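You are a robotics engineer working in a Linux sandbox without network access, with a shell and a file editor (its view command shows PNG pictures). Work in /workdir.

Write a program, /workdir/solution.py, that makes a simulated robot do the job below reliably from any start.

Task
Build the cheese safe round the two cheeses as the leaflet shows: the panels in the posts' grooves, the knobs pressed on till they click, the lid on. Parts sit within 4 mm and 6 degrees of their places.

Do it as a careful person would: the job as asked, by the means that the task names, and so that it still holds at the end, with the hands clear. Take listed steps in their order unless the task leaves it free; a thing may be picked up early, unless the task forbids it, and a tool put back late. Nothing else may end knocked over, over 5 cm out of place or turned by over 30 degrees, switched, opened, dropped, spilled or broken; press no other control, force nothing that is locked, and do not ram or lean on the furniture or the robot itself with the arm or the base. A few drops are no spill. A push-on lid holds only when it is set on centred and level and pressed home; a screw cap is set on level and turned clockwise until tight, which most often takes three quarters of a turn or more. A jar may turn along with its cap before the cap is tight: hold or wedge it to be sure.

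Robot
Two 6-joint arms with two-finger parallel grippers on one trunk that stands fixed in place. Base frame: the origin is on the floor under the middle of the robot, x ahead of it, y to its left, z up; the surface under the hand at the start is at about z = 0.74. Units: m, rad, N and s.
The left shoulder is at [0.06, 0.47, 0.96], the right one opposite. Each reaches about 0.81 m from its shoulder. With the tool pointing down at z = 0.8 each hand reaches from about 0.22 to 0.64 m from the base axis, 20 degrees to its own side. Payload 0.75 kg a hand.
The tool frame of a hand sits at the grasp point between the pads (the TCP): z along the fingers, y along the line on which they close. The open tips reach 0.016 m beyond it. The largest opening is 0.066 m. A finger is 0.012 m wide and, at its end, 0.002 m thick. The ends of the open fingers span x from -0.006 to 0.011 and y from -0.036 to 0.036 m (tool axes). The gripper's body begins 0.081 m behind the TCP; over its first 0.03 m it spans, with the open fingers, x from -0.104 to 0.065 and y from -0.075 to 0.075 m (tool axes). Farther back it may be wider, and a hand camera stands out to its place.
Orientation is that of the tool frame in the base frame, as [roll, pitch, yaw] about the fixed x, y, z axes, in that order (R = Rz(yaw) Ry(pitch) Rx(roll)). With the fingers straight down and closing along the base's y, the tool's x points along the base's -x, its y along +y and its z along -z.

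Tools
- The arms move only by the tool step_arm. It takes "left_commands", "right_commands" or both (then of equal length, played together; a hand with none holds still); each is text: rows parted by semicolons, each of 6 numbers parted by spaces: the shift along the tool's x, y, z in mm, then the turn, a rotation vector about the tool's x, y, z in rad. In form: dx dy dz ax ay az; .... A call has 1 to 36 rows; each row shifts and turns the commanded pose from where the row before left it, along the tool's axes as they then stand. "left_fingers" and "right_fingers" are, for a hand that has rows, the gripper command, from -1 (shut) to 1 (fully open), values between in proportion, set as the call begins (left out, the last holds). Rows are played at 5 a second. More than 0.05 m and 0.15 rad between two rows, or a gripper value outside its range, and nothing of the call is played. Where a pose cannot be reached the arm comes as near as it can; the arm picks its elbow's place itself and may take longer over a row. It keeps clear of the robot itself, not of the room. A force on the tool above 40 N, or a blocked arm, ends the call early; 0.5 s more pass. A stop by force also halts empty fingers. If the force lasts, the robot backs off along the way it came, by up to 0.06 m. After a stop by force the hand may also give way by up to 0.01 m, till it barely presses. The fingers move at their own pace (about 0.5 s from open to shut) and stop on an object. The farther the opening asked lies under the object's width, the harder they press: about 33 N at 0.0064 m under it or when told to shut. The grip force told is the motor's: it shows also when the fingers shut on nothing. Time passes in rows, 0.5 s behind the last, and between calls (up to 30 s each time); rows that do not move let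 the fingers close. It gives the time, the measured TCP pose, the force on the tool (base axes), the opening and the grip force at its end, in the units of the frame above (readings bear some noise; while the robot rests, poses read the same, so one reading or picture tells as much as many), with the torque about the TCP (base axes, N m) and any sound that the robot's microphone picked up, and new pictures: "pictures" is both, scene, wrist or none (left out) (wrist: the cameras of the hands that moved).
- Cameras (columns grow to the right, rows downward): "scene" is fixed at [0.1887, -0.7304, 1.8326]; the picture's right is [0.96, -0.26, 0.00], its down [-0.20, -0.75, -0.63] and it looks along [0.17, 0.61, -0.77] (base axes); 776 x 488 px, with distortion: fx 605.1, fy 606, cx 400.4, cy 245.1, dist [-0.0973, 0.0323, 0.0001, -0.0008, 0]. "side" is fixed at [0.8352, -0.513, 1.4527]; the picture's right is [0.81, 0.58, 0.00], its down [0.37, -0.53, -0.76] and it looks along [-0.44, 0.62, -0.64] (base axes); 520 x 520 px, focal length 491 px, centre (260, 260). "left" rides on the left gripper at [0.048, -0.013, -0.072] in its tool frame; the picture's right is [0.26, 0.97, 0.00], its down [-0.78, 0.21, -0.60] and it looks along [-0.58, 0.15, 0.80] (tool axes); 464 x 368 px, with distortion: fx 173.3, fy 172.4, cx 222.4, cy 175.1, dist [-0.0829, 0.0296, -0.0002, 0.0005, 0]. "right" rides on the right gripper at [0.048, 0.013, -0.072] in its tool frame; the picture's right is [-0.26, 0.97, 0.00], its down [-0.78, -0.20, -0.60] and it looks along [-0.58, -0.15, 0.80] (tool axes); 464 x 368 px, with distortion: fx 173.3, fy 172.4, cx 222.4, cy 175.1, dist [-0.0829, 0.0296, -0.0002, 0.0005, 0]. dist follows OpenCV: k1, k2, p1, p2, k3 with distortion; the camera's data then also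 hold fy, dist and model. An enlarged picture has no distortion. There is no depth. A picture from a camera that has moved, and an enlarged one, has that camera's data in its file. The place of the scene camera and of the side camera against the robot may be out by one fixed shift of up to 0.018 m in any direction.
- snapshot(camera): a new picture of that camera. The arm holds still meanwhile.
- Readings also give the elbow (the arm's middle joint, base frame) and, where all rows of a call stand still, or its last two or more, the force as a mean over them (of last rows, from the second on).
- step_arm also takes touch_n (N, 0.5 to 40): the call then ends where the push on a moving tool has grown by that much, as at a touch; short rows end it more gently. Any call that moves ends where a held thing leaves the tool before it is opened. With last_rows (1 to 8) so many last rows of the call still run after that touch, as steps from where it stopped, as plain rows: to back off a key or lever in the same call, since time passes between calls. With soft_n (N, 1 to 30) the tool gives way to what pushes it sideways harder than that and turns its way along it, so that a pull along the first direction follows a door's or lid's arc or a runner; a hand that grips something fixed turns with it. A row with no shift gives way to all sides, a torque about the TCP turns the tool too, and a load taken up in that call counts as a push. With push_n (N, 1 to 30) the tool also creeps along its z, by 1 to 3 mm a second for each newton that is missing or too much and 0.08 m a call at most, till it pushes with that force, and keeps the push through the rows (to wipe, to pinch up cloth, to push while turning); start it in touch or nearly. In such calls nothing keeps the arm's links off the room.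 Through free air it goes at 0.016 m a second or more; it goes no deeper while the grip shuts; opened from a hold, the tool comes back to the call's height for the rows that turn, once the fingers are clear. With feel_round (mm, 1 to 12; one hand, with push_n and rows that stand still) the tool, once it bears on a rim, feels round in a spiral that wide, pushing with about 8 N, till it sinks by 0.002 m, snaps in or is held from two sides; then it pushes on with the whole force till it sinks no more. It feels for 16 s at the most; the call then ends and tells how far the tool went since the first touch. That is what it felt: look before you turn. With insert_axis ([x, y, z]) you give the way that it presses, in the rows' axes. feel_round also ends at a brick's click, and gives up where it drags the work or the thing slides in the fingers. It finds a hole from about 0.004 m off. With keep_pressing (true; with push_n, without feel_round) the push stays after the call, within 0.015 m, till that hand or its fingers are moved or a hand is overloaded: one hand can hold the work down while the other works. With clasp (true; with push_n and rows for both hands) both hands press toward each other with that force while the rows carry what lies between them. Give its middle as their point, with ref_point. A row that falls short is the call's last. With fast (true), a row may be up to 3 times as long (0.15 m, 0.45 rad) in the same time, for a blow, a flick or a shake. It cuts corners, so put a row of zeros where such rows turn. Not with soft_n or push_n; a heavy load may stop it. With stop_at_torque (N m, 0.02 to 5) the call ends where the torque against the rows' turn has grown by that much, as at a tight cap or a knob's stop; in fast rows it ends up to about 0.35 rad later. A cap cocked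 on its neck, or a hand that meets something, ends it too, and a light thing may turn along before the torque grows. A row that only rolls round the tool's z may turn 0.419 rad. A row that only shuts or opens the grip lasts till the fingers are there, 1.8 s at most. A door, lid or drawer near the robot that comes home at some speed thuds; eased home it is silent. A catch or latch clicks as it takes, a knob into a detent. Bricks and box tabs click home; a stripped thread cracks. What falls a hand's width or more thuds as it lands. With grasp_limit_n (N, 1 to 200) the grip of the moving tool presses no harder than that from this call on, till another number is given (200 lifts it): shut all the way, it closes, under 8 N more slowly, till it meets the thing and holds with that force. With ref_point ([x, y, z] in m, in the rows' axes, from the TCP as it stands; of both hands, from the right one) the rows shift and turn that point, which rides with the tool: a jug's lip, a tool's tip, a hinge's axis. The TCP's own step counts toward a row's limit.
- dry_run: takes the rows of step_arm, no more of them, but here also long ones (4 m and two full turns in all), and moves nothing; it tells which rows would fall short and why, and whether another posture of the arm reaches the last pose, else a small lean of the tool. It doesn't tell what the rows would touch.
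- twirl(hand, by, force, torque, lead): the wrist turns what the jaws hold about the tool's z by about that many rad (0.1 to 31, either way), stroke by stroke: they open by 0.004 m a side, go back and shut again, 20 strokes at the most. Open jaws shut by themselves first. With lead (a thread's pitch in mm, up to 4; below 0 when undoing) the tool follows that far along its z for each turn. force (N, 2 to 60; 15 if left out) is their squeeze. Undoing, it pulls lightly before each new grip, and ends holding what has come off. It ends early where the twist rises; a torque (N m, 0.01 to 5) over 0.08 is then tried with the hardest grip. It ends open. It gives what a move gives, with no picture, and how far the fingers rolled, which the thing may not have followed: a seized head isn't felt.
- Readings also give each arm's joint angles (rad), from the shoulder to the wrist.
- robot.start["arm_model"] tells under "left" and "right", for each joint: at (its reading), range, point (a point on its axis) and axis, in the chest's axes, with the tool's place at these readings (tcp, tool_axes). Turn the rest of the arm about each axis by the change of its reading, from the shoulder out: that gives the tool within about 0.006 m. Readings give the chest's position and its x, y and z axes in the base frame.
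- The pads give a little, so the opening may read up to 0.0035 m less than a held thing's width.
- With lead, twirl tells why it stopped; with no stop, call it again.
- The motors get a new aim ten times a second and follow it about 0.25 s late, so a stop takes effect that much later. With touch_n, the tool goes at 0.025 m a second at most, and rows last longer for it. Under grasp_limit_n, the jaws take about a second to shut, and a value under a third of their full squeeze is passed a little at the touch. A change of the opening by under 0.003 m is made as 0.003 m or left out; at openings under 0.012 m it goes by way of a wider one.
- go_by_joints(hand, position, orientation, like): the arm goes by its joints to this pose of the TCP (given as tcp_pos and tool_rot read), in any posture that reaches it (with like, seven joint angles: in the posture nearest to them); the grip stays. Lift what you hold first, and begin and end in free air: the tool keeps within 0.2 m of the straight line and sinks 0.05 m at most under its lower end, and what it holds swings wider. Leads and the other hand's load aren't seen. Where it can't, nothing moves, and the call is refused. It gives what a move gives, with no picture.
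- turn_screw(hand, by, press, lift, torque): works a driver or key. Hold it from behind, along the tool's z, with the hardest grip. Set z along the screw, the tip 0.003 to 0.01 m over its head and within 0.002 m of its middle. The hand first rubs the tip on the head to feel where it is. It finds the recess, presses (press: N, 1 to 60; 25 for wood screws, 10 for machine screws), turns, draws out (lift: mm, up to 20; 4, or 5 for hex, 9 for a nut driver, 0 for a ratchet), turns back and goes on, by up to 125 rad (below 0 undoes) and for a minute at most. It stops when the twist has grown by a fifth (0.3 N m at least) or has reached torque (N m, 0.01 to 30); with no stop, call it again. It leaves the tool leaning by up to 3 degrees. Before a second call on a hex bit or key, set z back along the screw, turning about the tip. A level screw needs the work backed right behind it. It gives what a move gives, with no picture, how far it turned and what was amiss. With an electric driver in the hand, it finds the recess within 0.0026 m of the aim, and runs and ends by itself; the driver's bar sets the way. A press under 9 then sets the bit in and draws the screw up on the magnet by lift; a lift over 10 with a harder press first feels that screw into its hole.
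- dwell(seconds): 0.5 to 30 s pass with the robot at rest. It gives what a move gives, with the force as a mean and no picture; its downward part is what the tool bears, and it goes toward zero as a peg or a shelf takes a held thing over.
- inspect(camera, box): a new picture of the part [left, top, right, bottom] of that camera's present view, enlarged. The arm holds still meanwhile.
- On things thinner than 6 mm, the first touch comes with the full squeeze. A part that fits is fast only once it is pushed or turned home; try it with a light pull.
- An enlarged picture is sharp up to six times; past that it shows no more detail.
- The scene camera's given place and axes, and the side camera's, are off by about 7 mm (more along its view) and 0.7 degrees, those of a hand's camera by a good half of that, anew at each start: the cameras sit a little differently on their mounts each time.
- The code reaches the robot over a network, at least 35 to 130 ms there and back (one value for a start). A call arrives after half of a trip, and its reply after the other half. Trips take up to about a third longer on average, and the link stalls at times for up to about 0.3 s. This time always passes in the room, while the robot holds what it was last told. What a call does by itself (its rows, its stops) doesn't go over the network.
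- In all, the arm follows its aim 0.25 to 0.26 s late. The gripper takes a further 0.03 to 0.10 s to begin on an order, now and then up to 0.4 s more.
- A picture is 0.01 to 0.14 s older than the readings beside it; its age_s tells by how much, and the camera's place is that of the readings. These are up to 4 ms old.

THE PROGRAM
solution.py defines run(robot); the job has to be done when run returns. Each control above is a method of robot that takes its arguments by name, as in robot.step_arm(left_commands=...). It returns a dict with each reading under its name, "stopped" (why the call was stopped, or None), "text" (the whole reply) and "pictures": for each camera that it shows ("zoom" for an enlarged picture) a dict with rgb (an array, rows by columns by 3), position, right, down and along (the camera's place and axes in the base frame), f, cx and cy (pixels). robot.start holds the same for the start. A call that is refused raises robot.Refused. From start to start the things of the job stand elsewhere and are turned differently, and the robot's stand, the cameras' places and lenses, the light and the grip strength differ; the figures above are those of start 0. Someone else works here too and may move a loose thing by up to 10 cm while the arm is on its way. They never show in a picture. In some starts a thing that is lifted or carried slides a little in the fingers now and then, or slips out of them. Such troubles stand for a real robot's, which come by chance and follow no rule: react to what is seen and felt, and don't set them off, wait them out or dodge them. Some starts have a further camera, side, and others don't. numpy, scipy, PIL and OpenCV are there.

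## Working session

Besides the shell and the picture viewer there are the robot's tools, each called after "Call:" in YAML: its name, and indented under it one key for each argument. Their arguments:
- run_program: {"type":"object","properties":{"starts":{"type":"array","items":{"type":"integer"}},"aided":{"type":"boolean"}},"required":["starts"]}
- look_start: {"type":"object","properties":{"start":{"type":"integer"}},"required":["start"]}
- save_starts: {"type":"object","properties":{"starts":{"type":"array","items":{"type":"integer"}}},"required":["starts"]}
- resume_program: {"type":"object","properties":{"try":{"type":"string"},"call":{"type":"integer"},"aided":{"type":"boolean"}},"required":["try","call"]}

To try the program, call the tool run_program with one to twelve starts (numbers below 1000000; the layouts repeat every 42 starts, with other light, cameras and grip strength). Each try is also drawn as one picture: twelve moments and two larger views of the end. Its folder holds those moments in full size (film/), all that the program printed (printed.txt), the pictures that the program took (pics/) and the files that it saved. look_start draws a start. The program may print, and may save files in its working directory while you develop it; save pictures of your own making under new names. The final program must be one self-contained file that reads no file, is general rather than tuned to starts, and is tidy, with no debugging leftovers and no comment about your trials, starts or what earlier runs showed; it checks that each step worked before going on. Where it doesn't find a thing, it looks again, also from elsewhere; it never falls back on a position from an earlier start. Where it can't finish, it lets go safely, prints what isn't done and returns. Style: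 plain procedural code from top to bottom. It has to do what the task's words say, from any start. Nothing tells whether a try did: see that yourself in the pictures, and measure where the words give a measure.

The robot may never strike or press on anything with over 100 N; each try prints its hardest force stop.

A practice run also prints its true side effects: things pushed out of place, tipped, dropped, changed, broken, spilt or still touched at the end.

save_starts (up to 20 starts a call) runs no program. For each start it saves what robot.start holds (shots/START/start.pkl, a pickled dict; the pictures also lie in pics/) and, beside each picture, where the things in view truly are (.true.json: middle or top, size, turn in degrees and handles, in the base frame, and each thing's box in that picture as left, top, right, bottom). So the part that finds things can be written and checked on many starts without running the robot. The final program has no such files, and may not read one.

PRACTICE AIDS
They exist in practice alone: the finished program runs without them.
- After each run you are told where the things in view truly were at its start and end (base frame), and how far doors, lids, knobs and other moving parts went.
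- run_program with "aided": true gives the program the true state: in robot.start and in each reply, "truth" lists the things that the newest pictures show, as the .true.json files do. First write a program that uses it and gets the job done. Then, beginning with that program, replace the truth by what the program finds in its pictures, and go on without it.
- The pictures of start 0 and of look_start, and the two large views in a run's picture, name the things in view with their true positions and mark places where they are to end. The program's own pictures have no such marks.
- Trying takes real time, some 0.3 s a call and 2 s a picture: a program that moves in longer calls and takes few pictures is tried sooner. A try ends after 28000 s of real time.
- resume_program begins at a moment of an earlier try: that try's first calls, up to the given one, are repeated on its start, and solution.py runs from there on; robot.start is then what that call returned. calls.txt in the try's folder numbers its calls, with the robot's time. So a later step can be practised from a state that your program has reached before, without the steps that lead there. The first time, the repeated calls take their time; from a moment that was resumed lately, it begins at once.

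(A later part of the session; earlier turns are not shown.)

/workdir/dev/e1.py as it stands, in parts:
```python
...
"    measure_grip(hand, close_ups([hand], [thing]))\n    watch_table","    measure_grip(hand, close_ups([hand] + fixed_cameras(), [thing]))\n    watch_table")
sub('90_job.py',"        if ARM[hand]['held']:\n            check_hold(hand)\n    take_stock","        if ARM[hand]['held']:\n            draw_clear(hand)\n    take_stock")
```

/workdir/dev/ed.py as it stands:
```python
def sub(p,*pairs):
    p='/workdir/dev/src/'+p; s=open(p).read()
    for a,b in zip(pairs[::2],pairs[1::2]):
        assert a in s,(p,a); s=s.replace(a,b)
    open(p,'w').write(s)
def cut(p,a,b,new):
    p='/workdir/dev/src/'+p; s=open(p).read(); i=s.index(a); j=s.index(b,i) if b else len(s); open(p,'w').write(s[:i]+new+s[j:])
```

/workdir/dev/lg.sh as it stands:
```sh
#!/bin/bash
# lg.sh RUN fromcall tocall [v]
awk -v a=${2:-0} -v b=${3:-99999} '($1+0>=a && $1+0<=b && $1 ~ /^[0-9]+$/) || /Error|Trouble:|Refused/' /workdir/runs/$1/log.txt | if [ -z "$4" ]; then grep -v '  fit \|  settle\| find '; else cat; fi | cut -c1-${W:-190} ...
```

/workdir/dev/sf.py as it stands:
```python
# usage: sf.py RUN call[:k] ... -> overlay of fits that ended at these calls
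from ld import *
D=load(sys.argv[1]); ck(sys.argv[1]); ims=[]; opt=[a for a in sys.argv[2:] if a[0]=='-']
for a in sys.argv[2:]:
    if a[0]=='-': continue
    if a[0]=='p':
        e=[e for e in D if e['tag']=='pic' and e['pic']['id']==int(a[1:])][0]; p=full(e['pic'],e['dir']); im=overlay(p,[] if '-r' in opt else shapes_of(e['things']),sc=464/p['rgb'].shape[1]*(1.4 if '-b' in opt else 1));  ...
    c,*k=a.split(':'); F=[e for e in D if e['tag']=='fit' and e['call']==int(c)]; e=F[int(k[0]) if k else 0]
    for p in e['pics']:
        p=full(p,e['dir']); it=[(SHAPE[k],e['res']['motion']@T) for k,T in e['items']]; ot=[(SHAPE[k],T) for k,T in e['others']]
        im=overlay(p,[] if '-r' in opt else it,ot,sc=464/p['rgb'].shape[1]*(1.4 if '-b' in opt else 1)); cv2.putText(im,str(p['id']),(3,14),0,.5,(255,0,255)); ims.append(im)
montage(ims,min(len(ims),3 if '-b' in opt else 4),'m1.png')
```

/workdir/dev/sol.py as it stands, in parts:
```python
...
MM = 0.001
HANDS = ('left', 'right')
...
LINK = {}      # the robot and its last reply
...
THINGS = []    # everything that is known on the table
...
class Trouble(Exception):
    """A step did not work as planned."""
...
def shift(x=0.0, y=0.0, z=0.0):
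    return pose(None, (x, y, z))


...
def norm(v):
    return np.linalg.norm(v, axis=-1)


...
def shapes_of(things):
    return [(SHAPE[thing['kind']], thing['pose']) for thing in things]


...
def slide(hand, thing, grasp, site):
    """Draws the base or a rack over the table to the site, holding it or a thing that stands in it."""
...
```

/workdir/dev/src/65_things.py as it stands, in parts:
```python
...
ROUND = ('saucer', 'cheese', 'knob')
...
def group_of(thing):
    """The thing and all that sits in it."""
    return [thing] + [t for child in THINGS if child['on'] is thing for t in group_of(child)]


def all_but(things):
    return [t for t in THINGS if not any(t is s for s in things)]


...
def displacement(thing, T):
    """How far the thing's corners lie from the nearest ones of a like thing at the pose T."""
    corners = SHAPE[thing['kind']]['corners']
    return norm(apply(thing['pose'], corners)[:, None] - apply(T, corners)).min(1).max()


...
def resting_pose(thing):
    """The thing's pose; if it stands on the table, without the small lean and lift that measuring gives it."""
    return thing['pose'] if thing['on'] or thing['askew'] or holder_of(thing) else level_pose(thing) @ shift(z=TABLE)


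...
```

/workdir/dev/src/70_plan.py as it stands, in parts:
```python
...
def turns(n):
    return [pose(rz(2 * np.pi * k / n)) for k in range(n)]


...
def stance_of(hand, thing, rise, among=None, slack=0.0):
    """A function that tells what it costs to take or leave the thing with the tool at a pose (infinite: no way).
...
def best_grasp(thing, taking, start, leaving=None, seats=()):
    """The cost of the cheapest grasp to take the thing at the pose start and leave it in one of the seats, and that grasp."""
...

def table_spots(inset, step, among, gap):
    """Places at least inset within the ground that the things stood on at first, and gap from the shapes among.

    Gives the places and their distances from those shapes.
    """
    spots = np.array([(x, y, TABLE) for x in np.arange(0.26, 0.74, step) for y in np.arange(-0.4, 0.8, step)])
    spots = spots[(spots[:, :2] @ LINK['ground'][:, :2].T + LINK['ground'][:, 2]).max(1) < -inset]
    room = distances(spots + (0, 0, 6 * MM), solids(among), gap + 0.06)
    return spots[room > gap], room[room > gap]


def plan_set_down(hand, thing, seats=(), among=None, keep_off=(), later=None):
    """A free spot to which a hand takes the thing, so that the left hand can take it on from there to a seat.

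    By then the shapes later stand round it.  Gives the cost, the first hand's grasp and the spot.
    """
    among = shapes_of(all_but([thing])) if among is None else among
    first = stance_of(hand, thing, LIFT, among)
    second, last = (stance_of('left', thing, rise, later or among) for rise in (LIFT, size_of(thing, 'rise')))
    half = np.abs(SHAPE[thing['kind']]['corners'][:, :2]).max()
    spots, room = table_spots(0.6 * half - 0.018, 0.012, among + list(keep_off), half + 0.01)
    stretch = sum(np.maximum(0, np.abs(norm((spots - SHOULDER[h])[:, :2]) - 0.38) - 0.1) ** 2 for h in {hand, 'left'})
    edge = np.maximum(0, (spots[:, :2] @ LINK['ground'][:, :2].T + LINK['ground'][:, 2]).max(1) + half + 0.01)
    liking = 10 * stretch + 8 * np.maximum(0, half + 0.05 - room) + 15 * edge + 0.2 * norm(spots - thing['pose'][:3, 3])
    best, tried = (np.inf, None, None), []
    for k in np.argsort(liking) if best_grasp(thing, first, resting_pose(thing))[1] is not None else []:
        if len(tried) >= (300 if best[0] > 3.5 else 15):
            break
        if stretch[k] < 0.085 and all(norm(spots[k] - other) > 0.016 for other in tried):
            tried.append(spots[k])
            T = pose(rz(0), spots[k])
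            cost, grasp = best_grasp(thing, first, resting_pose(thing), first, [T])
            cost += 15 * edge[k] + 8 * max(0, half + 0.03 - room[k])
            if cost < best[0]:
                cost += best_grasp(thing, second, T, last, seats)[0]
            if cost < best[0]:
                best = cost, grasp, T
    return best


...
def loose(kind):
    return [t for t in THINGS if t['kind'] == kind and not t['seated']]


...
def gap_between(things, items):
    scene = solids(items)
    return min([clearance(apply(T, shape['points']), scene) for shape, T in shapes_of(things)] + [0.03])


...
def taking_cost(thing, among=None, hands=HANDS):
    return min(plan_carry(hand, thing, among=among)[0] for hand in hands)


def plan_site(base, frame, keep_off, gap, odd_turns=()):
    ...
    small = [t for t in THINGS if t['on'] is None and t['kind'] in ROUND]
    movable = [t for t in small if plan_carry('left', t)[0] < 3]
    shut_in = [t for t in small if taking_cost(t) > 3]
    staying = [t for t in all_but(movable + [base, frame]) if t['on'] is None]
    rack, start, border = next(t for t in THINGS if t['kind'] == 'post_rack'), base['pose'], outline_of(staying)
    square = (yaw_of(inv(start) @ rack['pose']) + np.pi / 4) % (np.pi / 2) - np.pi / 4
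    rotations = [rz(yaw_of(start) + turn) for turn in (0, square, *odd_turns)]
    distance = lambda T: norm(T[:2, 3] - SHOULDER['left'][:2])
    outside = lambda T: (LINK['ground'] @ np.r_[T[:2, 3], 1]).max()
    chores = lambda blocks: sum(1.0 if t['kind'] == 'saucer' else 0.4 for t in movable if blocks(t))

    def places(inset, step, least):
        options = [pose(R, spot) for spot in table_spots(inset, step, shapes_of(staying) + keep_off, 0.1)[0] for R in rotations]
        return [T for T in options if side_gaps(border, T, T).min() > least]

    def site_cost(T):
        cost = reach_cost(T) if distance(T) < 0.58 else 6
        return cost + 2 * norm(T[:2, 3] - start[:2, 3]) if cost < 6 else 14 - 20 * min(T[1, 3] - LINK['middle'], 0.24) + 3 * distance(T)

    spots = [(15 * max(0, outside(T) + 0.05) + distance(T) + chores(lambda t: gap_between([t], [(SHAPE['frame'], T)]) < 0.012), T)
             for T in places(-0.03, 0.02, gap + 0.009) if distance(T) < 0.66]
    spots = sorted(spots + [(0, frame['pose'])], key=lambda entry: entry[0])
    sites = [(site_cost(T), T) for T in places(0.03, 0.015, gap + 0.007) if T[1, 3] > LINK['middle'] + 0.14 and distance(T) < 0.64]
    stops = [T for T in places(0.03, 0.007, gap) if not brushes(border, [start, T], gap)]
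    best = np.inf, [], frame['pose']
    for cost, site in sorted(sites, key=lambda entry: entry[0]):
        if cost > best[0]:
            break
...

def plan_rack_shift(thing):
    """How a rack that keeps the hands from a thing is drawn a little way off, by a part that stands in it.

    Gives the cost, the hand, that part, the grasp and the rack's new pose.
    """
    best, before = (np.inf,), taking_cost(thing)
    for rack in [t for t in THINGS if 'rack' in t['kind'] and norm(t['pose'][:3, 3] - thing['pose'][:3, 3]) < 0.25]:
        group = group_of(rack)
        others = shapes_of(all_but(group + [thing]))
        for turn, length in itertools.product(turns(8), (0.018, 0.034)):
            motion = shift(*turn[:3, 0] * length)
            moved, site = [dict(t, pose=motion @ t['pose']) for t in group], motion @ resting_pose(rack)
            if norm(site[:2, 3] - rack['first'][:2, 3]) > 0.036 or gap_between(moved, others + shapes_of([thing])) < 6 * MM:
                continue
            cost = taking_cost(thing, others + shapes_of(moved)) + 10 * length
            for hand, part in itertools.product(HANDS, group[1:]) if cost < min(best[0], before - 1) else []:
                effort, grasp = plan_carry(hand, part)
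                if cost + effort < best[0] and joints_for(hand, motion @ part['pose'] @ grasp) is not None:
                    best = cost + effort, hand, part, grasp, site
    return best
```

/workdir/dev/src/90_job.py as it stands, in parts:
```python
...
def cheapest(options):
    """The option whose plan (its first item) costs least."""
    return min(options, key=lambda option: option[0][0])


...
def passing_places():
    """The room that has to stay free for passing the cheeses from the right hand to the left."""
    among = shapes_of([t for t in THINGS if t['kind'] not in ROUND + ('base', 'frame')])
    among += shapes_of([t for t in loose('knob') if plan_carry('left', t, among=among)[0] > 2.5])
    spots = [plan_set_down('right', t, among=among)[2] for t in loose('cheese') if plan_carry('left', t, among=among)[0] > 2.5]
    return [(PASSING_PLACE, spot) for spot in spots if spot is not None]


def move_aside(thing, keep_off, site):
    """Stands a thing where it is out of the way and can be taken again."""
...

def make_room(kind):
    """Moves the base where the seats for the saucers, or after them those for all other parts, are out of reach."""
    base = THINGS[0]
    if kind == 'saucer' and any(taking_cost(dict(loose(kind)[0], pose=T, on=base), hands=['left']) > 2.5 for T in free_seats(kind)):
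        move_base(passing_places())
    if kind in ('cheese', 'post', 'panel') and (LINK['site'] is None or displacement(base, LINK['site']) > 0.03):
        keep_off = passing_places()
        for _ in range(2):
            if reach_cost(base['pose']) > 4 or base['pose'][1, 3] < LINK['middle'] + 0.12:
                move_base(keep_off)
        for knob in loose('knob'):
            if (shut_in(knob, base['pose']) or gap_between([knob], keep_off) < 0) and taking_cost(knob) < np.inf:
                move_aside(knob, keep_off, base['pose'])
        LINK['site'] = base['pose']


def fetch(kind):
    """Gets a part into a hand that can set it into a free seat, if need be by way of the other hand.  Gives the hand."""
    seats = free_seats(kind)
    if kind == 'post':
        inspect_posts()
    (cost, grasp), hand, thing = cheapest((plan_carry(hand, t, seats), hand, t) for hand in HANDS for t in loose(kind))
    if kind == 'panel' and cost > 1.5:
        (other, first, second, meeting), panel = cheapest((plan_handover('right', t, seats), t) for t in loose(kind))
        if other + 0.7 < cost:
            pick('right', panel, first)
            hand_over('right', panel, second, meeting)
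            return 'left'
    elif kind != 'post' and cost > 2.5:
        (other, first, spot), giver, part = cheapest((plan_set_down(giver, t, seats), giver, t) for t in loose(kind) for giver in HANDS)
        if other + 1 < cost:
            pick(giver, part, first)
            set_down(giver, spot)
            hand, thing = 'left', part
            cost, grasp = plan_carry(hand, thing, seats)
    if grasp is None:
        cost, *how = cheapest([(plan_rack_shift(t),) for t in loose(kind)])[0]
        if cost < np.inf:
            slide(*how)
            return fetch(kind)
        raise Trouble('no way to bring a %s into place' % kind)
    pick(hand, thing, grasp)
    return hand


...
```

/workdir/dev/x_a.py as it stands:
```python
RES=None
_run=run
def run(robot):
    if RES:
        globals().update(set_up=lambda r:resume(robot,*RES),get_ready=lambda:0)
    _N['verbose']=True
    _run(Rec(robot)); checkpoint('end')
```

```bash
cd /workdir/dev && grep -n "first'\]\|first=" src/*.py; cat src/65_things.py
```

```text
src/20_shapes.py:24:def loft(loops, first=-1, last=1):
src/20_shapes.py:35:def lathe(profile, at=(0, 0), first=-1, last=1):
src/20_shapes.py:97:            loft([square(7, -17), square(7, 0)]), lathe(peg, first=1)]
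src/20_shapes.py:118:    return make_shape(hulls + drums(handle[:4]), [(GREEN, e) for e in green] + [(WOOD, lathe(handle, first=1))], 12)
src/65_things.py:197:        rack['first'] = rack['pose']
src/70_plan.py:332:            if norm(site[:2, 3] - rack['first'][:2, 3]) > 0.036 or gap_between(moved, others + shapes_of([thing])) < 6 * MM:
# ---------------------------------------------------------------- keeping track of the things
# A thing has a kind, a pose and the thing that it sits in ('on'; None on the table or in a hand).  Also noted:
# whether it is seated in the safe and has clicked there, its slot in a rack ('home'), whether it is lost or lies
# askew after a fall, and the grasps that failed on it.

ROUND = ('saucer', 'cheese', 'knob')
LOOKOUTS = {'left': ((0.34, 0.62), (0.5, 0.5), (0.42, 0.3), (0.32, 0.12)),
            'right': ((0.34, -0.4), (0.5, -0.34), (0.42, -0.14))}


def new_thing(kind, T=shift(z=TABLE), on=None):
    home = on and (on, inv(on['pose']) @ T)
    return dict(kind=kind, pose=T, on=on, seated=False, clicked=False, home=home, lost=False, askew=False, failed=[])


def root_thing(thing):
    return root_thing(thing['on']) if thing['on'] else thing


def holder_of(thing):
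    return next((hand for hand in HANDS if ARM[hand]['held'] is thing), None)


def group_of(thing):
    """The thing and all that sits in it."""
    return [thing] + [t for child in THINGS if child['on'] is thing for t in group_of(child)]


def all_but(things):
    return [t for t in THINGS if not any(t is s for s in things)]


def corners_of(things):
    return np.concatenate([apply(T, shape['corners']) for shape, T in shapes_of(things)])


def move_things(things, motion):
    for thing in things:
        thing['pose'] = motion @ thing['pose']


def displacement(thing, T):
    """How far the thing's corners lie from the nearest ones of a like thing at the pose T."""
    corners = SHAPE[thing['kind']]['corners']
    return norm(apply(thing['pose'], corners)[:, None] - apply(T, corners)).min(1).max()


def level_pose(thing):
    return pose(rz(yaw_of(thing['pose'])), thing['pose'][:3, 3] * (1, 1, 0))


def resting_pose(thing):
    """The thing's pose; if it stands on the table, without the small lean and lift that measuring gives it."""
    return thing['pose'] if thing['on'] or thing['askew'] or holder_of(thing) else level_pose(thing) @ shift(z=TABLE)


def standing_body(things, slack):
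    """Things as one body that may have slid by slack on the table.  Those inside the safe's walls are left out."""
    walled = any(thing['kind'] == 'panel' for thing in things)
    turn = 1e-4 if things[0]['kind'] in ROUND and lean_of(things[0]['pose']) < 0.5 else 0.06
    return (shapes_of([thing for thing in things if not (walled and thing['kind'] in ROUND)]),
            shift(*things[0]['pose'][:3, 3]), [slack, slack, 0.7 * slack, slack, slack, turn])


def convincing(fit):
    matched = fit['match'] > 0.5 or fit['share'] > 0.72 and fit['count'] > 200
    return matched and fit['count'] >= 20 and fit['colour'] > (0.4 if fit['count'] > 600 else 0.55)


def merit_of(fit):
    return (fit['match'] + fit['share']) / 2 * fit['colour']


def plausible(fit):
    """Whether a fit is good enough to bear out a pose that is expected anyway."""
    return convincing(fit) or fit['share'] > 0.55 and fit['colour'] > 0.6 and fit['count'] > 100


def outdoes(fit, other):
    """Whether a fit is clearly better than another."""
    better = merit_of(fit) > 1.08 * merit_of(other) and fit['share'] > other['share'] - 0.02
    return convincing(fit) and (better or not plausible(other))


def shown_share(things, view):
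    """How much of the things lies in the view and is not hidden by other things or by the robot."""
    points = corners_of(things)
    points = points[::len(points) // 100 + 1]
    within = inside(view['lens'], pixels(view['lens'], apply(inv(view['pose']), points)))
    return np.mean(within & ~hidden(points, view['pose'][:3, 3], solids(shapes_of(all_but(things)) + view['robot'])))


def best_views(views, point, count):
    """The views that show the point largest, well inside the picture and not behind the robot."""
    def size(view):
        seen = apply(inv(view['pose']), point[None])
        if not inside(view['lens'], pixels(view['lens'], seen), 15)[0] or hidden(point[None], view['pose'][:3, 3], solids(view['robot']))[0]:
            return 0
        return view['lens']['f'][0] / norm(seen[0])
    return sorted(views, key=size)[-count:]


def find_group(things, views, area, known):
    """Searches the area for things that form one body, in a place that none of the known things takes up.

    Moves them there and gives the merit of the match, or 0 if they are not found.
    """
    origin, kind = level_pose(things[0]), things[0]['kind']
    upright = lean_of(things[0]['pose']) < 0.5 or lean_of(things[0]['pose']) > 2.6
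    period = 1 if kind in ROUND and upright else 90 if kind in ('frame', 'lid') else 360
    yaws = yaw_of(origin) + np.radians(np.arange(0, period, 4))
    taken, before = solids(shapes_of(known)), [t['pose'] for t in things]
    alike = [t for t in known if t['kind'] in ROUND and TINT[t['kind']] == TINT[kind]]
    places = search(cuts_of(things, origin), views, area, yaws, 8, 0.02, alike)
    best, merit, first = before, 0.0, None
    for score, place in places:
        for thing, T in zip(things, before):
            thing['pose'] = place @ inv(origin) @ T
        cores = solids(shapes_of(things))[1][:, :3]
        if score < max(0.35 if kind == 'knob' else 0.2, 0.75 * (first or 0)) or clearance(cores, taken) < 0:
            continue
        pictures = best_views(views, things[0]['pose'][:3, 3], 5)
        if max(shown_share(things, picture) for picture in pictures) < 0.3:
            continue
        fit, = fit_bodies([standing_body(things, 4 * MM)], pictures, shapes_of(all_but(things)), (4, 2.5, 1.5, 1))
        if convincing(fit) and score * merit_of(fit) > merit:
            best, merit = [fit['motion'] @ t['pose'] for t in things], score * merit_of(fit)
            first = first or score
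    for thing, T in zip(things, best):
        thing['pose'] = T
    return merit


def in_place(things, views):
    """Whether one of the views shows the things where they are noted, or none of them shows that place at all."""
    shown = False
    for view in best_views(views, things[0]['pose'][:3, 3], 3)[::-1]:
        fit, = fit_bodies([standing_body(things, 4 * MM)], [view], shapes_of(all_but(things)), (4, 2.5, 1.5, 1))
        place = things[0]['pose'][:3, 3]
        if fit['match'] > 0.62 and fit['colour'] > 0.55 and norm(apply(fit['motion'], place) - place) < 0.01:
            return True
        shown |= fit['count'] >= 16 and shown_share(things, view) > 0.55
    return not shown


def has_moved(things, views):
    """Searches for a group round its place.  Where it is found elsewhere, that is noted."""
    before = things[0]['pose']
    find_group(things, views, around(before[:3, 3], 0.135), all_but(things))
    if displacement(things[0], before) > 0.012:
        return True
    move_things(things, before @ inv(things[0]['pose']))
    return False


def take_stock(names):
    """Looks with these cameras whether anything on the table has moved, and notes where to.  Gives what has."""
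    views = [take_picture(name) for name in names]
    groups = [group_of(t) for t in THINGS if not (t['on'] or t['lost'] or holder_of(t))]
    return [group[0] for group in groups if not in_place(group, views) and has_moved(group, views)]


def look_round(jitter=0.0):
    """Whole views of the table from both hands' lookouts and from the fixed cameras."""
    views = []
    for hand in HANDS:
        park(OTHER[hand])
        for x, y in LOOKOUTS[hand]:
            target = np.array([x + 0.05 + jitter, y - jitter, TABLE])
            eye = target + unit((SHOULDER[hand] - target) * (1, 1, 0)) * (0.1 + jitter) + (0, 0, 0.4)
            travel(hand, gaze(eye, target, hand, 0.0, ahead=0.1))
            views.append(take_picture(hand))
    park('right')
    return views + [take_picture(name) for name in CAMERA if name not in HANDS]


def survey(base, views):
    """Finds all the parts."""
    THINGS[:] = [new_thing('base', base)]
    post_rack, panel_rack = new_thing('post_rack'), new_thing('panel_rack')
    wanted = [[new_thing('frame')], [new_thing('lid')],
              [panel_rack] + [new_thing('panel', shift(y=y * MM, z=TABLE + 5 * MM), panel_rack) for _, y in PANEL_SLOTS],
              [post_rack] + [new_thing('post', shift(x=x * MM, z=TABLE + 22 * MM), post_rack) for x, _ in POST_SLOTS]]
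    wanted += [[new_thing(kind)] for kind in ['saucer'] * 2 + ['cheese'] * 2 + ['knob'] * 4]
    views = views[::4]
    for jitter in (0.0, 0.05, -0.04):
        views = views + look_round(jitter)
        for things in list(wanted):
            if find_group(things, views, WHOLE_TABLE, THINGS):
                THINGS.extend(things)
                wanted = [other for other in wanted if other is not things]
        if not wanted:
            break
    else:
        raise Trouble('not found: ' + ', '.join(things[-1]['kind'] for things in wanted))
    for rack in (post_rack, panel_rack):
        rack['first'] = rack['pose']
    ground = corners_of(THINGS)[:, :2]
    LINK['ground'] = ConvexHull(ground).equations
    LINK['middle'] = base[1, 3]
    near = ground[np.abs(ground[:, 1] - base[1, 3]) < 0.12, 0].max()
    lean = pose(ry(0.3), (max(near + 0.025, 0.66), base[1, 3], TABLE))
    ROOM['leaflet'] = box_shape((0, -0.25, -0.05), (0.3, 0.4, 0.4))[0], lean
    del ROOM['unknown']
```

```bash
cd /workdir/dev && python - <<'E'
from ed import *
sub('65_things.py',"""    for rack in (post_rack, panel_rack):
        rack['first'] = rack['pose']
""","")
cut('70_plan.py','def plan_rack_shift',None,'''def plan_rack_slide(rack, site):
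    """How a rack is drawn to the site by a part that stands in it.  Gives the cost, the hand, that part and the grasp."""
    motion, best = site @ inv(resting_pose(rack)), (np.inf, None, None, None)
    for hand, part in itertools.product(HANDS, group_of(rack)[1:]):
        taking, leaving = stance_of(hand, part, 0.0), stance_of(hand, part, 0.0, [])
        cost, grasp = best_grasp(part, lambda T: taking(T) + leaving(motion @ T), part['pose'])
        if cost < best[0]:
            best = cost, hand, part, grasp
    return best


def plan_rack_shift(thing):
    """Where to draw a rack that keeps the hands from a thing.

    Gives the cost, the rack, its site, the room that it needs and the small things that have to leave that room.
    """
    best, before = (np.inf, None, None, None, None), taking_cost(thing)
    movable = [t for t in all_but([thing]) if t['on'] is None and t['kind'] in ROUND and taking_cost(t) < 4]
    for rack in [t for t in THINGS if 'rack' in t['kind'] and norm(t['pose'][:3, 3] - thing['pose'][:3, 3]) < 0.25]:
        group = group_of(rack)
        for turn, length in itertools.product(turns(8), (0.02, 0.035, 0.05, 0.065)):
            halfway, moved = ([dict(t, pose=shift(*turn[:3, 0] * length * s) @ t['pose']) for t in group] for s in (0.5, 1))
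            site, room = resting_pose(moved[0]), shapes_of(halfway + moved)
            blocking = [t for t in movable if gap_between([t], room) < 8 * MM]
            others = shapes_of(all_but(group + blocking + [thing]))
            if outside_ground(site[:2, 3]) < -0.02 and gap_between(moved, others + shapes_of([thing])) > 6 * MM:
                cost = taking_cost(thing, others + shapes_of(moved)) + 10 * length + 0.5 * len(blocking)
                if cost < min(best[0], before - 1) and plan_rack_slide(rack, site)[0] < 4:
                    best = cost, rack, site, room, blocking
    return best
''')
sub('70_plan.py','''def table_spots(inset''','''def outside_ground(places):
    """How far places lie outside the ground that the things stood on at first."""
    return (places[..., :2] @ LINK['ground'][:, :2].T + LINK['ground'][:, 2]).max(-1)


def table_spots(inset''',
'''    """Places at least inset within the ground that the things stood on at first, and gap from the shapes among.

    Gives the places and their distances from those shapes.
    """
''','''    """Places at least inset within that ground and gap from the shapes among, and their distances from these."""
''',
"spots = spots[(spots[:, :2] @ LINK['ground'][:, :2].T + LINK['ground'][:, 2]).max(1) < -inset]","spots = spots[outside_ground(spots) < -inset]",
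"edge = np.maximum(0, (spots[:, :2] @ LINK['ground'][:, :2].T + LINK['ground'][:, 2]).max(1) + half + 0.01)","edge = np.maximum(0, outside_ground(spots) + half + 0.01)",
"""    outside = lambda T: (LINK['ground'] @ np.r_[T[:2, 3], 1]).max()
""","",
"max(0, outside(T) + 0.05)","max(0, outside_ground(T[:2, 3]) + 0.05)")
sub('90_job.py','''        cost, *how = cheapest([(plan_rack_shift(t),) for t in loose(kind)])[0]
        if cost < np.inf:
            slide(*how)
            return fetch(kind)
        raise Trouble('no way to bring a %s into place' % kind)
''','''        draw_rack_away(kind)
        return fetch(kind)
''','''def make_room(kind):
    """Moves the base where the seats for the saucers, or after them those for all other parts, are out of reach."""
    base = THINGS[0]
''','''def draw_rack_away(kind):
    """Draws a rack a little way off from a part that it shuts in."""
    _, rack, site, room, blocking = min((plan_rack_shift(t) for t in loose(kind)), key=lambda plan: plan[0])
    if rack is None:
        raise Trouble('no way to bring a %s into place' % kind)
    for thing in blocking:
        move_aside(thing, room + passing_places(), THINGS[0]['pose'])
    rack.setdefault('own place', resting_pose(rack))
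    slide(*plan_rack_slide(rack, site)[1:], site)


def draw_racks_back(kind):
    """Brings racks that were drawn away back to their own places, once they shut in no part there."""
    for rack in [t for t in THINGS if 'own place' in t and displacement(t, t['own place']) > 0.025]:
        group, site = group_of(rack), rack['own place']
        moved = [dict(t, pose=site @ inv(rack['pose']) @ t['pose']) for t in group]
        free = all(taking_cost(t, shapes_of(all_but(group + [t]) + moved)) < 4 for t in loose(kind) if not t['on'])
        if free and gap_between(moved, shapes_of(all_but(group))) > 5 * MM:
            cost, *how = plan_rack_slide(rack, site)
            if cost < np.inf:
                slide(*how, site)


def make_room(kind):
    """Moves the base where the seats for the saucers, or after them those for all other parts, are out of reach."""
    base = THINGS[0]
    draw_racks_back(kind)
''')
E
python build.py x_a.py; grep -n "ground" src/*.py | head -20; time python t33.py 025_start59
```

```text
2578 lines
imports ok
src/65_things.py:196:    ground = corners_of(THINGS)[:, :2]
src/65_things.py:197:    LINK['ground'] = ConvexHull(ground).equations
src/65_things.py:199:    near = ground[np.abs(ground[:, 1] - base[1, 3]) < 0.12, 0].max()
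src/70_plan.py:105:def outside_ground(places):
src/70_plan.py:106:    """How far places lie outside the ground that the things stood on at first."""
src/70_plan.py:107:    return (places[..., :2] @ LINK['ground'][:, :2].T + LINK['ground'][:, 2]).max(-1)
src/70_plan.py:111:    """Places at least inset within that ground and gap from the shapes among, and their distances from these."""
src/70_plan.py:113:    spots = spots[outside_ground(spots) < -inset]
src/70_plan.py:129:    edge = np.maximum(0, outside_ground(spots) + half + 0.01)
src/70_plan.py:281:    spots = [(15 * max(0, outside_ground(T[:2, 3]) + 0.05) + distance(T) + chores(lambda t: gap_between([t], [(SHAPE['frame'], T)]) < 0.012), T)
src/70_plan.py:346:            if outside_ground(site[:2, 3]) < -0.02 and gap_between(moved, others + shapes_of([thing])) > 6 * MM:
025_start59 Lkn30>T slide0(0.39,-0.07) Lch52 slide0(0.46,-0.07) Lpo0 Lpo0 Lpo0 Lpo30(0.2) Lpa15 Lpa22 Rpa55>H15 Lpa42(0.9) Lfr0 Lkn0 Lkn0 Lkn15 Lkn30 Rli30>T Lli0 24s
real	0m24.622s
user	0m25.175s
sys	0m0.128s
```

```bash
cd /workdir && ls runs/025_start59/ck*; sed -i "s/^RES=.*/RES=('025_start59',457)/" dev/x_a.py && python dev/build.py x_a.py; W=150 bash dev/lg.sh 025_start10 880 935 ; W=150 bash dev/lg.sh 025_start25 1015 1040;  W=170 bash dev/lg.sh 025_start26 470 530 v | grep -v "rack\|fit knob\|fit lid\|fit frame"
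```

```text
runs/025_start59/ck125.pkl
runs/025_start59/ck145.pkl
runs/025_start59/ck175.pkl
runs/025_start59/ck194.pkl
runs/025_start59/ck365.pkl
runs/025_start59/ck429.pkl
runs/025_start59/ck457.pkl
runs/025_start59/ck461.pkl
runs/025_start59/ck465.pkl
runs/025_start59/ck469.pkl
runs/025_start59/ck473.pkl
runs/025_start59/ck477.pkl
runs/025_start59/ck481.pkl
runs/025_start59/ck485.pkl
runs/025_start59/ck489.pkl
runs/025_start59/ck490.pkl
2578 lines
imports ok
 887 1166 lower 0.0 [ 0.1 0.5 -1.1 -0.1 1.4 3.2] F [ 1.2 -1.4 5.8]
 895 1171 seated panel [ 0. -0. 0. 0. 0. -0.]
 895 1171 ===== panel cpu 134 wall 1380
 895 1171 approach left panel [471.7 -10.7 743.9] tilt 30
 908 1187 lower 0.0 [-1.1 -0.3 -0.6 -2.1 -4.6 -3.7] F [-14. 13.1 1.5]
 913 1192 closed 5.0 32.8
 918 1196 grip moved 6.2 w 5.0
 918 1196 set_into left
 918 1196 ===== set cpu 136 wall 1401
 918 1196 PRINT Trying again: the panel cannot be set in with this grip.
 918 1196 ===== recover cpu 136 wall 1401
 923 1197 put_away left
 923 1197 set_into left
 923 1197 ===== set cpu 136 wall 1405
 928 1200 grip moved 4.9 w 4.7
 934 1204 grip moved 1.3 w 4.7
1015 1304 closed 5.0 32.9
1020 1307 grip moved 5.7 w 4.8
1020 1307 hand_over [270. 0. 950.] tilt 15
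1025 1313 grip moved 1.4 w 4.8
1025 1313 approach left panel [268. -1.7 948.4] tilt 15
1036 1330 lower 16.5 [ 0.1 -0.6 -16.5 1.3 -4.7 0.9] F [ 4.6 -13.4 7. ]
1037 1331 PRINT Trying again: the fingers met something at the panel.
1037 1331 ===== recover cpu 136 wall 1472
 470 716 fit cheese 1 [468, 469, 470] m0.88 s0.89 c0.91 n417 [ -0.2 -0.5 0.7 0.1 -24.2 -7.6]
 470 716 grip moved 1.7 w 47.4
 470 716 set_into left
 470 716 ===== set cpu 131 wall 941
 475 724 fit cheese 1 [473, 474, 475] m0.89 s0.90 c0.93 n388 [ 0.1 -0. -0.3 -12.4 25.1 4.7]
 475 724 grip moved 1.3 w 47.4
 476 724 fit base 3 [473, 474, 475, 476] m0.78 s0.81 c0.81 n2254 [ 0.3 0.1 0.3 -0.6 0.7 1.4]
 476 724 fit cheese 1 [473, 474, 475, 476] m0.89 s0.89 c0.95 n511 [ -0.1 -0.1 0.1 -2.6 -19.4 3.4]
 477 728 settle [-0. -0.9 -0.1 0.2 0. -4.5]
 481 728 fit cheese 1 [479, 480, 481] m0.83 s0.85 c0.78 n382 [ 0.3 -0.1 -0.4 32.9 17.9 5.3]
 481 728 grip moved 1.8 w 47.4
 482 728 fit base 3 [479, 480, 481, 482] m0.80 s0.81 c0.78 n2277 [ 0.1 0.3 -0.2 -0.9 -0.5 -0.1]
 482 728 fit cheese 1 [479, 480, 481, 482] m0.79 s0.81 c0.74 n471 [ 0.9 -0.6 -0.7 -20.2 -27.8 12.4]
 484 732 settle [ 0.6 0.3 -0.4 -1. 0.8 -1.3]
 485 733 lower 0.0 [ -3.9 -0.3 -2.4 0.3 -10.5 -1.7] F [-5.5 1. 5.5]
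 493 739 fit base 4 [490, 491, 492, 493] m0.69 s0.73 c0.74 n1776 [-0.2 -0.3 -0.2 -0.4 0.3 0.3]
 493 739 fit cheese 1 [490, 491, 492] m0.84 s0.85 c0.75 n431 [ 4.3 -0.5 2.2 26.1 -3.5 -10.6]
 493 739 PRINT Trying again: the cheese does not sit right.
 493 739 ===== recover cpu 135 wall 975
 497 739 fit base 4 [496] m0.87 s0.87 c0.90 n372 [-0.1 -0.3 -0.1 0.1 0.4 -0.8]
 497 739 fit cheese 1 [497] m0.89 s0.90 c0.81 n35 [ 2.1 -0. 0.3 -0. 0. -0. ]
 497 739 ===== cheese cpu 135 wall 979
 497 739 approach left cheese [445.7 384. 757.1] tilt 0
 503 746 fit base 4 [501] m0.88 s0.88 c0.90 n372 [-0.3 -0.4 -0.2 -0. 0.5 -0.9]
 503 746 fit cheese 1 [503] m0.89 s0.90 c0.82 n35 [ 2.1 -0. 0.3 -0. 0. -0. ]
 505 746 fit base 4 [504, 505] m0.77 s0.79 c0.82 n1152 [-0.3 -0. -0.2 -0.5 0.5 -0.4]
 505 746 fit cheese 1 [504] m0.92 s0.92 c0.96 n221 [ 0.2 -0.1 -0.2 -9.9 -19.1 -1.6]
 508 750 settle [ 0.7 0.1 -0.4 -3. 5.2 3.3]
 510 751 fit base 4 [510] m0.77 s0.81 c0.79 n630 [ 0.9 0.4 -0.7 0.9 -0.7 2. ]
 510 751 fit cheese 1 [510] m0.91 s0.91 c0.93 n238 [ 0.7 -0.3 -0.3 -1.4 -17.4 2.3]
 512 754 lower 0.0 [ 0.1 -0.2 -1.1 1.2 -1.6 6.9] F [ 3.8 -0.3 4. ]
 512 754 settle [ 0.1 -0.2 -1.1 1.2 -1.6 6.9]
 514 757 closed 47.7 27.7
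 519 760 fit cheese 1 [517, 518, 519] m0.89 s0.89 c0.90 n402 [-0.4 -0. 1.1 12.8 -7.5 6.1]
 519 760 grip moved 1.7 w 47.7
 519 760 set_into left
 519 760 ===== set cpu 138 wall 1001
 524 763 fit cheese 1 [522, 523, 524] m0.90 s0.90 c0.90 n386 [ 0. -0. -0.3 3.7 42.4 -8.5]
 524 763 grip moved 1.8 w 47.7
 525 763 fit base 3 [522, 523, 524, 525] m0.75 s0.79 c0.80 n2289 [-0.5 -0.3 0.3 0.2 -0.5 -1.4]
 525 763 fit cheese 1 [522, 523, 524, 525] m0.88 s0.90 c0.92 n513 [ -0.4 0.1 0.2 25.4 16. -18.1]
 526 767 settle [-0.8 -0.7 0. 0.4 -3. 1.4]
 530 767 fit cheese 1 [528, 529, 530] m0.84 s0.85 c0.70 n376 [-0. 0.1 0.1 17.1 -9.6 -5.2]
 530 767 grip moved 0.8 w 47.7
```

Call:
resume_program:
  try: "025_start59"
  call: 457
  aided: true

```text
start 59: the program ran to its end; ended at 3357 s after 1400 calls; force stops 0; side effects: none; picture: runs/026_start59/film.png
truly, at the start (base frame, m): cheese safe base middle [0.567, 0.141, 0.754], turned -87.0 degrees; grooved corner post middle [0.395, 0.469, 0.823], turned -90.0 degrees; grooved corner post middle [0.395, 0.413, 0.823], turned 180.0 degrees; grooved corner post middle [0.395, 0.357, 0.823], turned 180.0 degrees; grooved corner post middle [0.395, 0.301, 0.823], turned 0.0 degrees; gauze panel middle [0.383, -0.076, 0.802], turned -89.0 degrees; gauze panel middle [0.425, -0.075, 0.802], turned -89.0 degrees; gauze panel middle [0.467, -0.075, 0.802], turned -89.0 degrees; gauze panel middle [0.509, -0.074, 0.802], turned -89.0 degrees; small clay saucer middle [0.408, 0.604, 0.75], turned -166.0 degrees; small hard cheese middle [0.43, -0.318, 0.762], turned -2.0 degrees; small clay saucer middle [0.641, 0.653, 0.75], turned -26.0 degrees; small hard cheese middle [0.579, -0.038, 0.762], turned -2.0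 degrees; top frame middle [0.596, 0.379, 0.746], turned -86.0 degrees; green safe lid middle [0.647, -0.193, 0.758], turned -73.0 degrees; red corner knob middle [0.461, 0.384, 0.751], turned -16.0 degrees
truly, at the end (base frame, m): cheese safe base middle [0.556, 0.412, 0.754], turned -71.0 degrees; grooved corner post middle [0.395, 0.469, 0.823], turned -90.0 degrees; grooved corner post middle [0.395, 0.413, 0.823], turned -180.0 degrees; grooved corner post middle [0.455, 0.398, 0.795], turned -144.0 degrees; grooved corner post middle [0.395, 0.301, 0.823], turned 0.0 degrees; gauze panel middle [0.381, -0.076, 0.802], turned -89.0 degrees; gauze panel middle [0.424, -0.075, 0.802], turned -89.0 degrees; gauze panel middle [0.466, -0.074, 0.802], turned -89.0 degrees; gauze panel middle [0.508, -0.073, 0.802], turned -89.0 degrees; small clay saucer middle [0.594, 0.392, 0.76], turned -140.0 degrees; small hard cheese middle [0.596, 0.392, 0.777], turned 8.0 degrees; small clay saucer middle [0.518, 0.43, 0.76], turned 7.0 degrees; small hard cheese middle [0.517, 0.43, 0.777], turned -14.0 degrees; top frame middle [0.5, 0.632, 0.746], turned -70.0 degrees; green safe lid middle [0.647, -0.193, 0.758], turned -73.0 degrees; red corner knob middle [0.478, 0.625, 0.751], turned 86.0 degrees
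Giving up: the post is not found.
Not done: 4 of 4 posts not in place; 4 of 4 panels not in place; 1 of 1 frames not in place; 4 of 4 knobs not in place; 1 of 1 lids not in place.
```

```bash
cd /workdir && sed -i "s/^RES=.*/RES=None/" dev/x_a.py; W=150 bash dev/lg.sh 026_start59 457 900 | grep -v "grip moved\|=====" | head -90
```

```text
 457 661 approach left knob [343.6 -45.3 738.9] tilt 30
 470 691 lower 0.0 [ 1.3 2.1 -0.5 -2.7 1.6 -1.1] F [-6.3 13.9 5.2]
 475 696 closed 20.8 32.8
 480 699 set_down left [416. 128. 740.]
 492 716 lower 0.0 [ 0.4 0. -1.2 -1.9 6.1 -1.9] F [-9.1 6.3 5.2]
 498 729 approach right panel [392.3 -69.3 745.5] tilt 0
 512 746 lower 0.0 [-0.7 1.1 -1.7 -0.5 -2.4 -2.4] F [0. 2.4 3.4]
 515 749 closed 5.0 33.3
 523 758 slid [ 0.2 -4.6 0.2 0.4 0.7 12. ]
 523 758 approach right cheese [587.4 -28.3 739.9] tilt 30
 535 778 lower 0.0 [ 1.5 1.1 0. -3.7 2.2 1.2] F [-16.9 -12.9 3.5]
 538 781 closed 46.9 32.6
 543 784 set_down right [356. 116. 740.]
 555 804 lower 0.0 [ -0.8 2.7 -0.5 -10. -5.4 -1.7] F [ 4.4 17.3 6.6]
 562 822 approach left cheese [355. 119.1 740.5] tilt 0
 575 838 lower 0.0 [-0.8 -0.7 -2. 1.9 -5.1 -4. ] F [ 2.9 -2.3 4.7]
 580 843 closed 47.2 33.1
 585 846 set_into left
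 604 867 lower 0.0 [-0.2 0.1 -1.8 -1.5 -5.5 1.3] F [1.3 0.5 6.5]
 612 872 seated cheese [ 0.9 -1.1 0. 0. -0. 0. ]
 613 879 approach right panel [374. -68. 745.2] tilt 0
 626 895 lower 0.0 [-1. -0.6 -1.6 4.6 -5.2 3. ] F [2.8 1.5 4.9]
 631 900 closed 5.0 32.4
 639 908 slid [ 0.5 1.5 0.9 -0.6 1.1 5.8]
 645 923 grooves 45.2 -89 [396.5 475.4]
 649 926 grooves 59.5 -179 [397.5 419.6]
 653 929 grooves 64.2 -179 [398.2 363.8]
 657 933 grooves 58.5 1 [399. 307.7]
 657 933 approach left post [398.3 363.7 761.3] tilt 0
 670 946 lower 0.0 [ 0. -0.7 -0.2 -1.5 -1.2 2.4] F [ 2.5 -1.2 4.8]
 672 948 closed 25.1 32.8
 677 951 set_into left
 678 951 ! step_arm stopped in row 6 (left hand): the held thing left the tool; the commanded pose is now the measured one | stopped in row 6 (lef
 679 955 PRINT Trying again: the left arm was stopped: stopped in row 6 (left hand): the held thing left the tool.
 680 956 PRINT Trying again: the post has slipped out of the hand.
 684 956 find_again post
 706 992 make_out False [404.8 422.2 772.6] ([395.0, 413.0, 823.0], 0)
 717 1013 make_out False [398.7 359.5 774.5] ([395.0, 413.0, 823.0], 0)
 728 1035 make_out False [377.7 363.8 816.6] ([395.0, 413.0, 823.0], 0)
 757 1097 make_out False [405.9 376.6 776.9] ([395.0, 413.0, 823.0], 0)
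 768 1119 make_out False [401.5 419.5 772.9] ([395.0, 413.0, 823.0], 0)
 797 1180 make_out False [402.6 422.5 768.7] ([395.0, 413.0, 823.0], 0)
 808 1203 make_out False [397.8 367.6 762. ] ([395.0, 413.0, 823.0], 0)
 837 1266 make_out False [398.4 373.5 773.5] ([395.0, 413.0, 823.0], 0)
 848 1288 make_out False [397.7 416.4 780.1] ([395.0, 413.0, 823.0], 0)
 848 1288 PRINT Trying again: the post is not found.
 852 1288 find_again post
 874 1330 make_out False [405.2 420. 772.3] ([395.0, 413.0, 823.0], 0)
 885 1353 make_out False [399.4 359.4 770.7] ([395.0, 413.0, 823.0], 0)
 896 1374 make_out False [377.7 363.8 816.6] ([395.0, 413.0, 823.0], 0)
```

View /workdir/runs/026_start59/film.png

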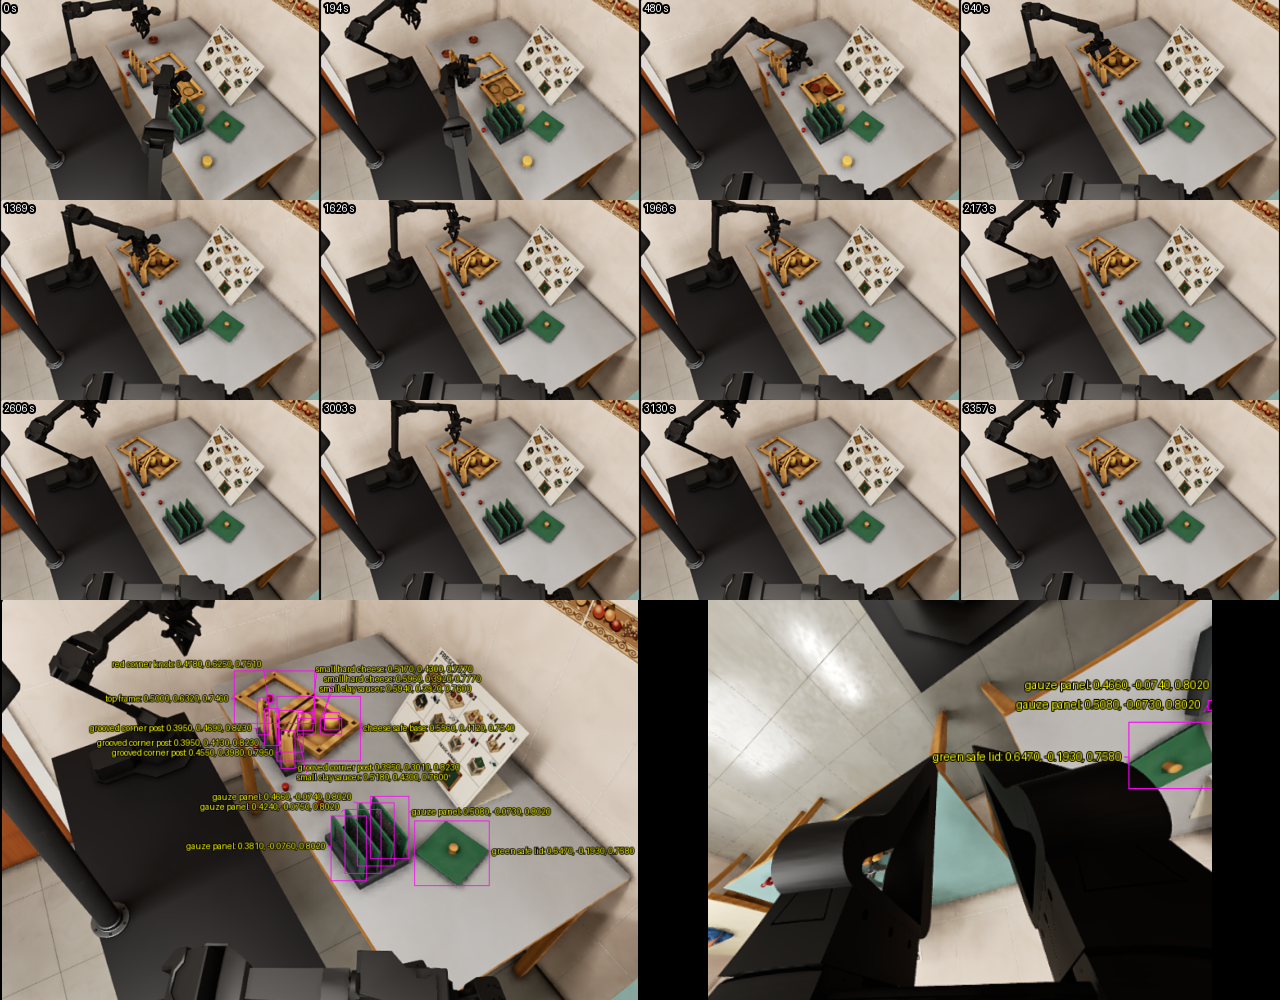

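```bash
cd /workdir && for d in runs/018_* runs/022_* runs/024_* runs/025_* runs/026_*; do n=$(grep -c "grip moved" $d/log.txt); s=$(grep "slipped out" $d/log.txt | sed 's/.*the \([a-z]*\) has slipped.*/\1/' | tr '\n' ' '); r=$(grep -o "stopped in row [0-9]* ([a-z]* hand): the held thing left" $d/log.txt | awk '{print $4}' | uniq | tr '\n' ' '); e=$(grep -c " closed " $d/log.txt); echo "${d##*/} picks $e : $s $r"; done | column -c 200; cd dev; python sf.py 026_start59 p0696 p0699 p0700 p0703 p0706 p0717 -r 2>&1 | tail -3; ls ../runs/026_start59 | grep "^p0[67]" | tr '\n' ' ' | cut -c1-900
```

```text
    e=[e for e in D if e['tag']=='pic' and e['pic']['id']==int(a[1:])][0]; p=full(e['pic'],e['dir']); im=overlay(p,[] if '-r' in opt else shapes_of(e['things']),sc=464/p['rgb'].shape[1]*(1.4 if '-b' in opt else 1)); cv2.putText(im,a,(3,14),0,.5,(255,0,255)); ims.append(im); continue
      ~~~~~~~~~~~~~~~~~~~~~~~~~~~~~~~~~~~~~~~~~~~~~~~~~~~~~~~~~~~~~~~~^^^
IndexError: list index out of range
p0609.png p0610.png p0611.png p0612.png p0617.png p0618.png p0619.png p0620.png p0621.png p0624.png p0637.png p0638.png p0639.png p0644.png p0645.png p0648.png p0649.png p0652.png p0653.png p0656.png p0657.png p0661.png p0662.png p0663.png p0664.png p0665.png p0668.png p0675.png p0676.png p0677.png p0681.png p0682.png p0683.png p0684.png p0687.png p0688.png p0689.png p0692.png p0695.png p0698.png p0699.png p0700.png p0703.png p0706.png p0709.png p0710.png p0711.png p0714.png p0717.png p0720.png p0721.png p0722.png p0725.png p0728.png p0730.png p0732.png p0734.png p0736.png p0739.png p0741.png p0743.png p0745.png p0746.png p0749.png p0750.png p0751.png p0754.png p0757.png p0760.png p0761.png p0762.png p0765.png p0768.png p0770.png p0772.png p0774.png p0776.png p0779.png p0781.png p0783.png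 p0785.png p0786.png p0789.png p0790.png p0791.png p0794.png p0797.png bash: column: command not found
```

```bash
cd /workdir && for d in runs/018_* runs/022_* runs/024_* runs/025_* runs/026_*; do s=$(grep "slipped out" $d/log.txt | sed 's/.*the \([a-z]*\) has slipped.*/\1/' | tr '\n' ' '); r=$(grep -o "stopped in row [0-9]* ([a-z]* hand): the held thing left" $d/log.txt | awk '{print $4}' | uniq | tr '\n' ' '); e=$(grep -c " closed " $d/log.txt); echo -n "${d##*/} $e: $s $r| "; done; cd dev; python sf.py 026_start59 p0687 p0688 p0689 p0692 p0695 p0698 p0703 p0706 -r 2>&1 | tail -3
```

```text
018_start1 29: saucer saucer saucer  7 12 | 018_start2 3: saucer  10 | 018_start3 29:  | 018_start4 19:  | 018_start6 23:  | 018_start7 19:  | 018_start8 28: cheese  9 | 018_start9 26:  | 022_start11 29:  | 022_start12 26:  | 022_start13 21: cheese  11 | 022_start14 8:  | 022_start15 29:  | 022_start2 17:  | 022_start4 26:  | 022_start7 23:  | 024_start16 7:  | 024_start17 7:  | 024_start18 29:  | 024_start19 33:  | 024_start20 23:  | 024_start21 9:  | 024_start22 27:  | 024_start23 26:  | 025_start0 28:  | 025_start10 26:  | 025_start24 26:  | 025_start25 31: saucer  6 | 025_start26 27:  | 025_start27 29: lid  8 | 025_start5 30:  | 025_start58 27: cheese cheese frame  4 5 4 | 025_start59 8:  | 025_start63 32:  | 026_start59 6: post  6 | 
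```

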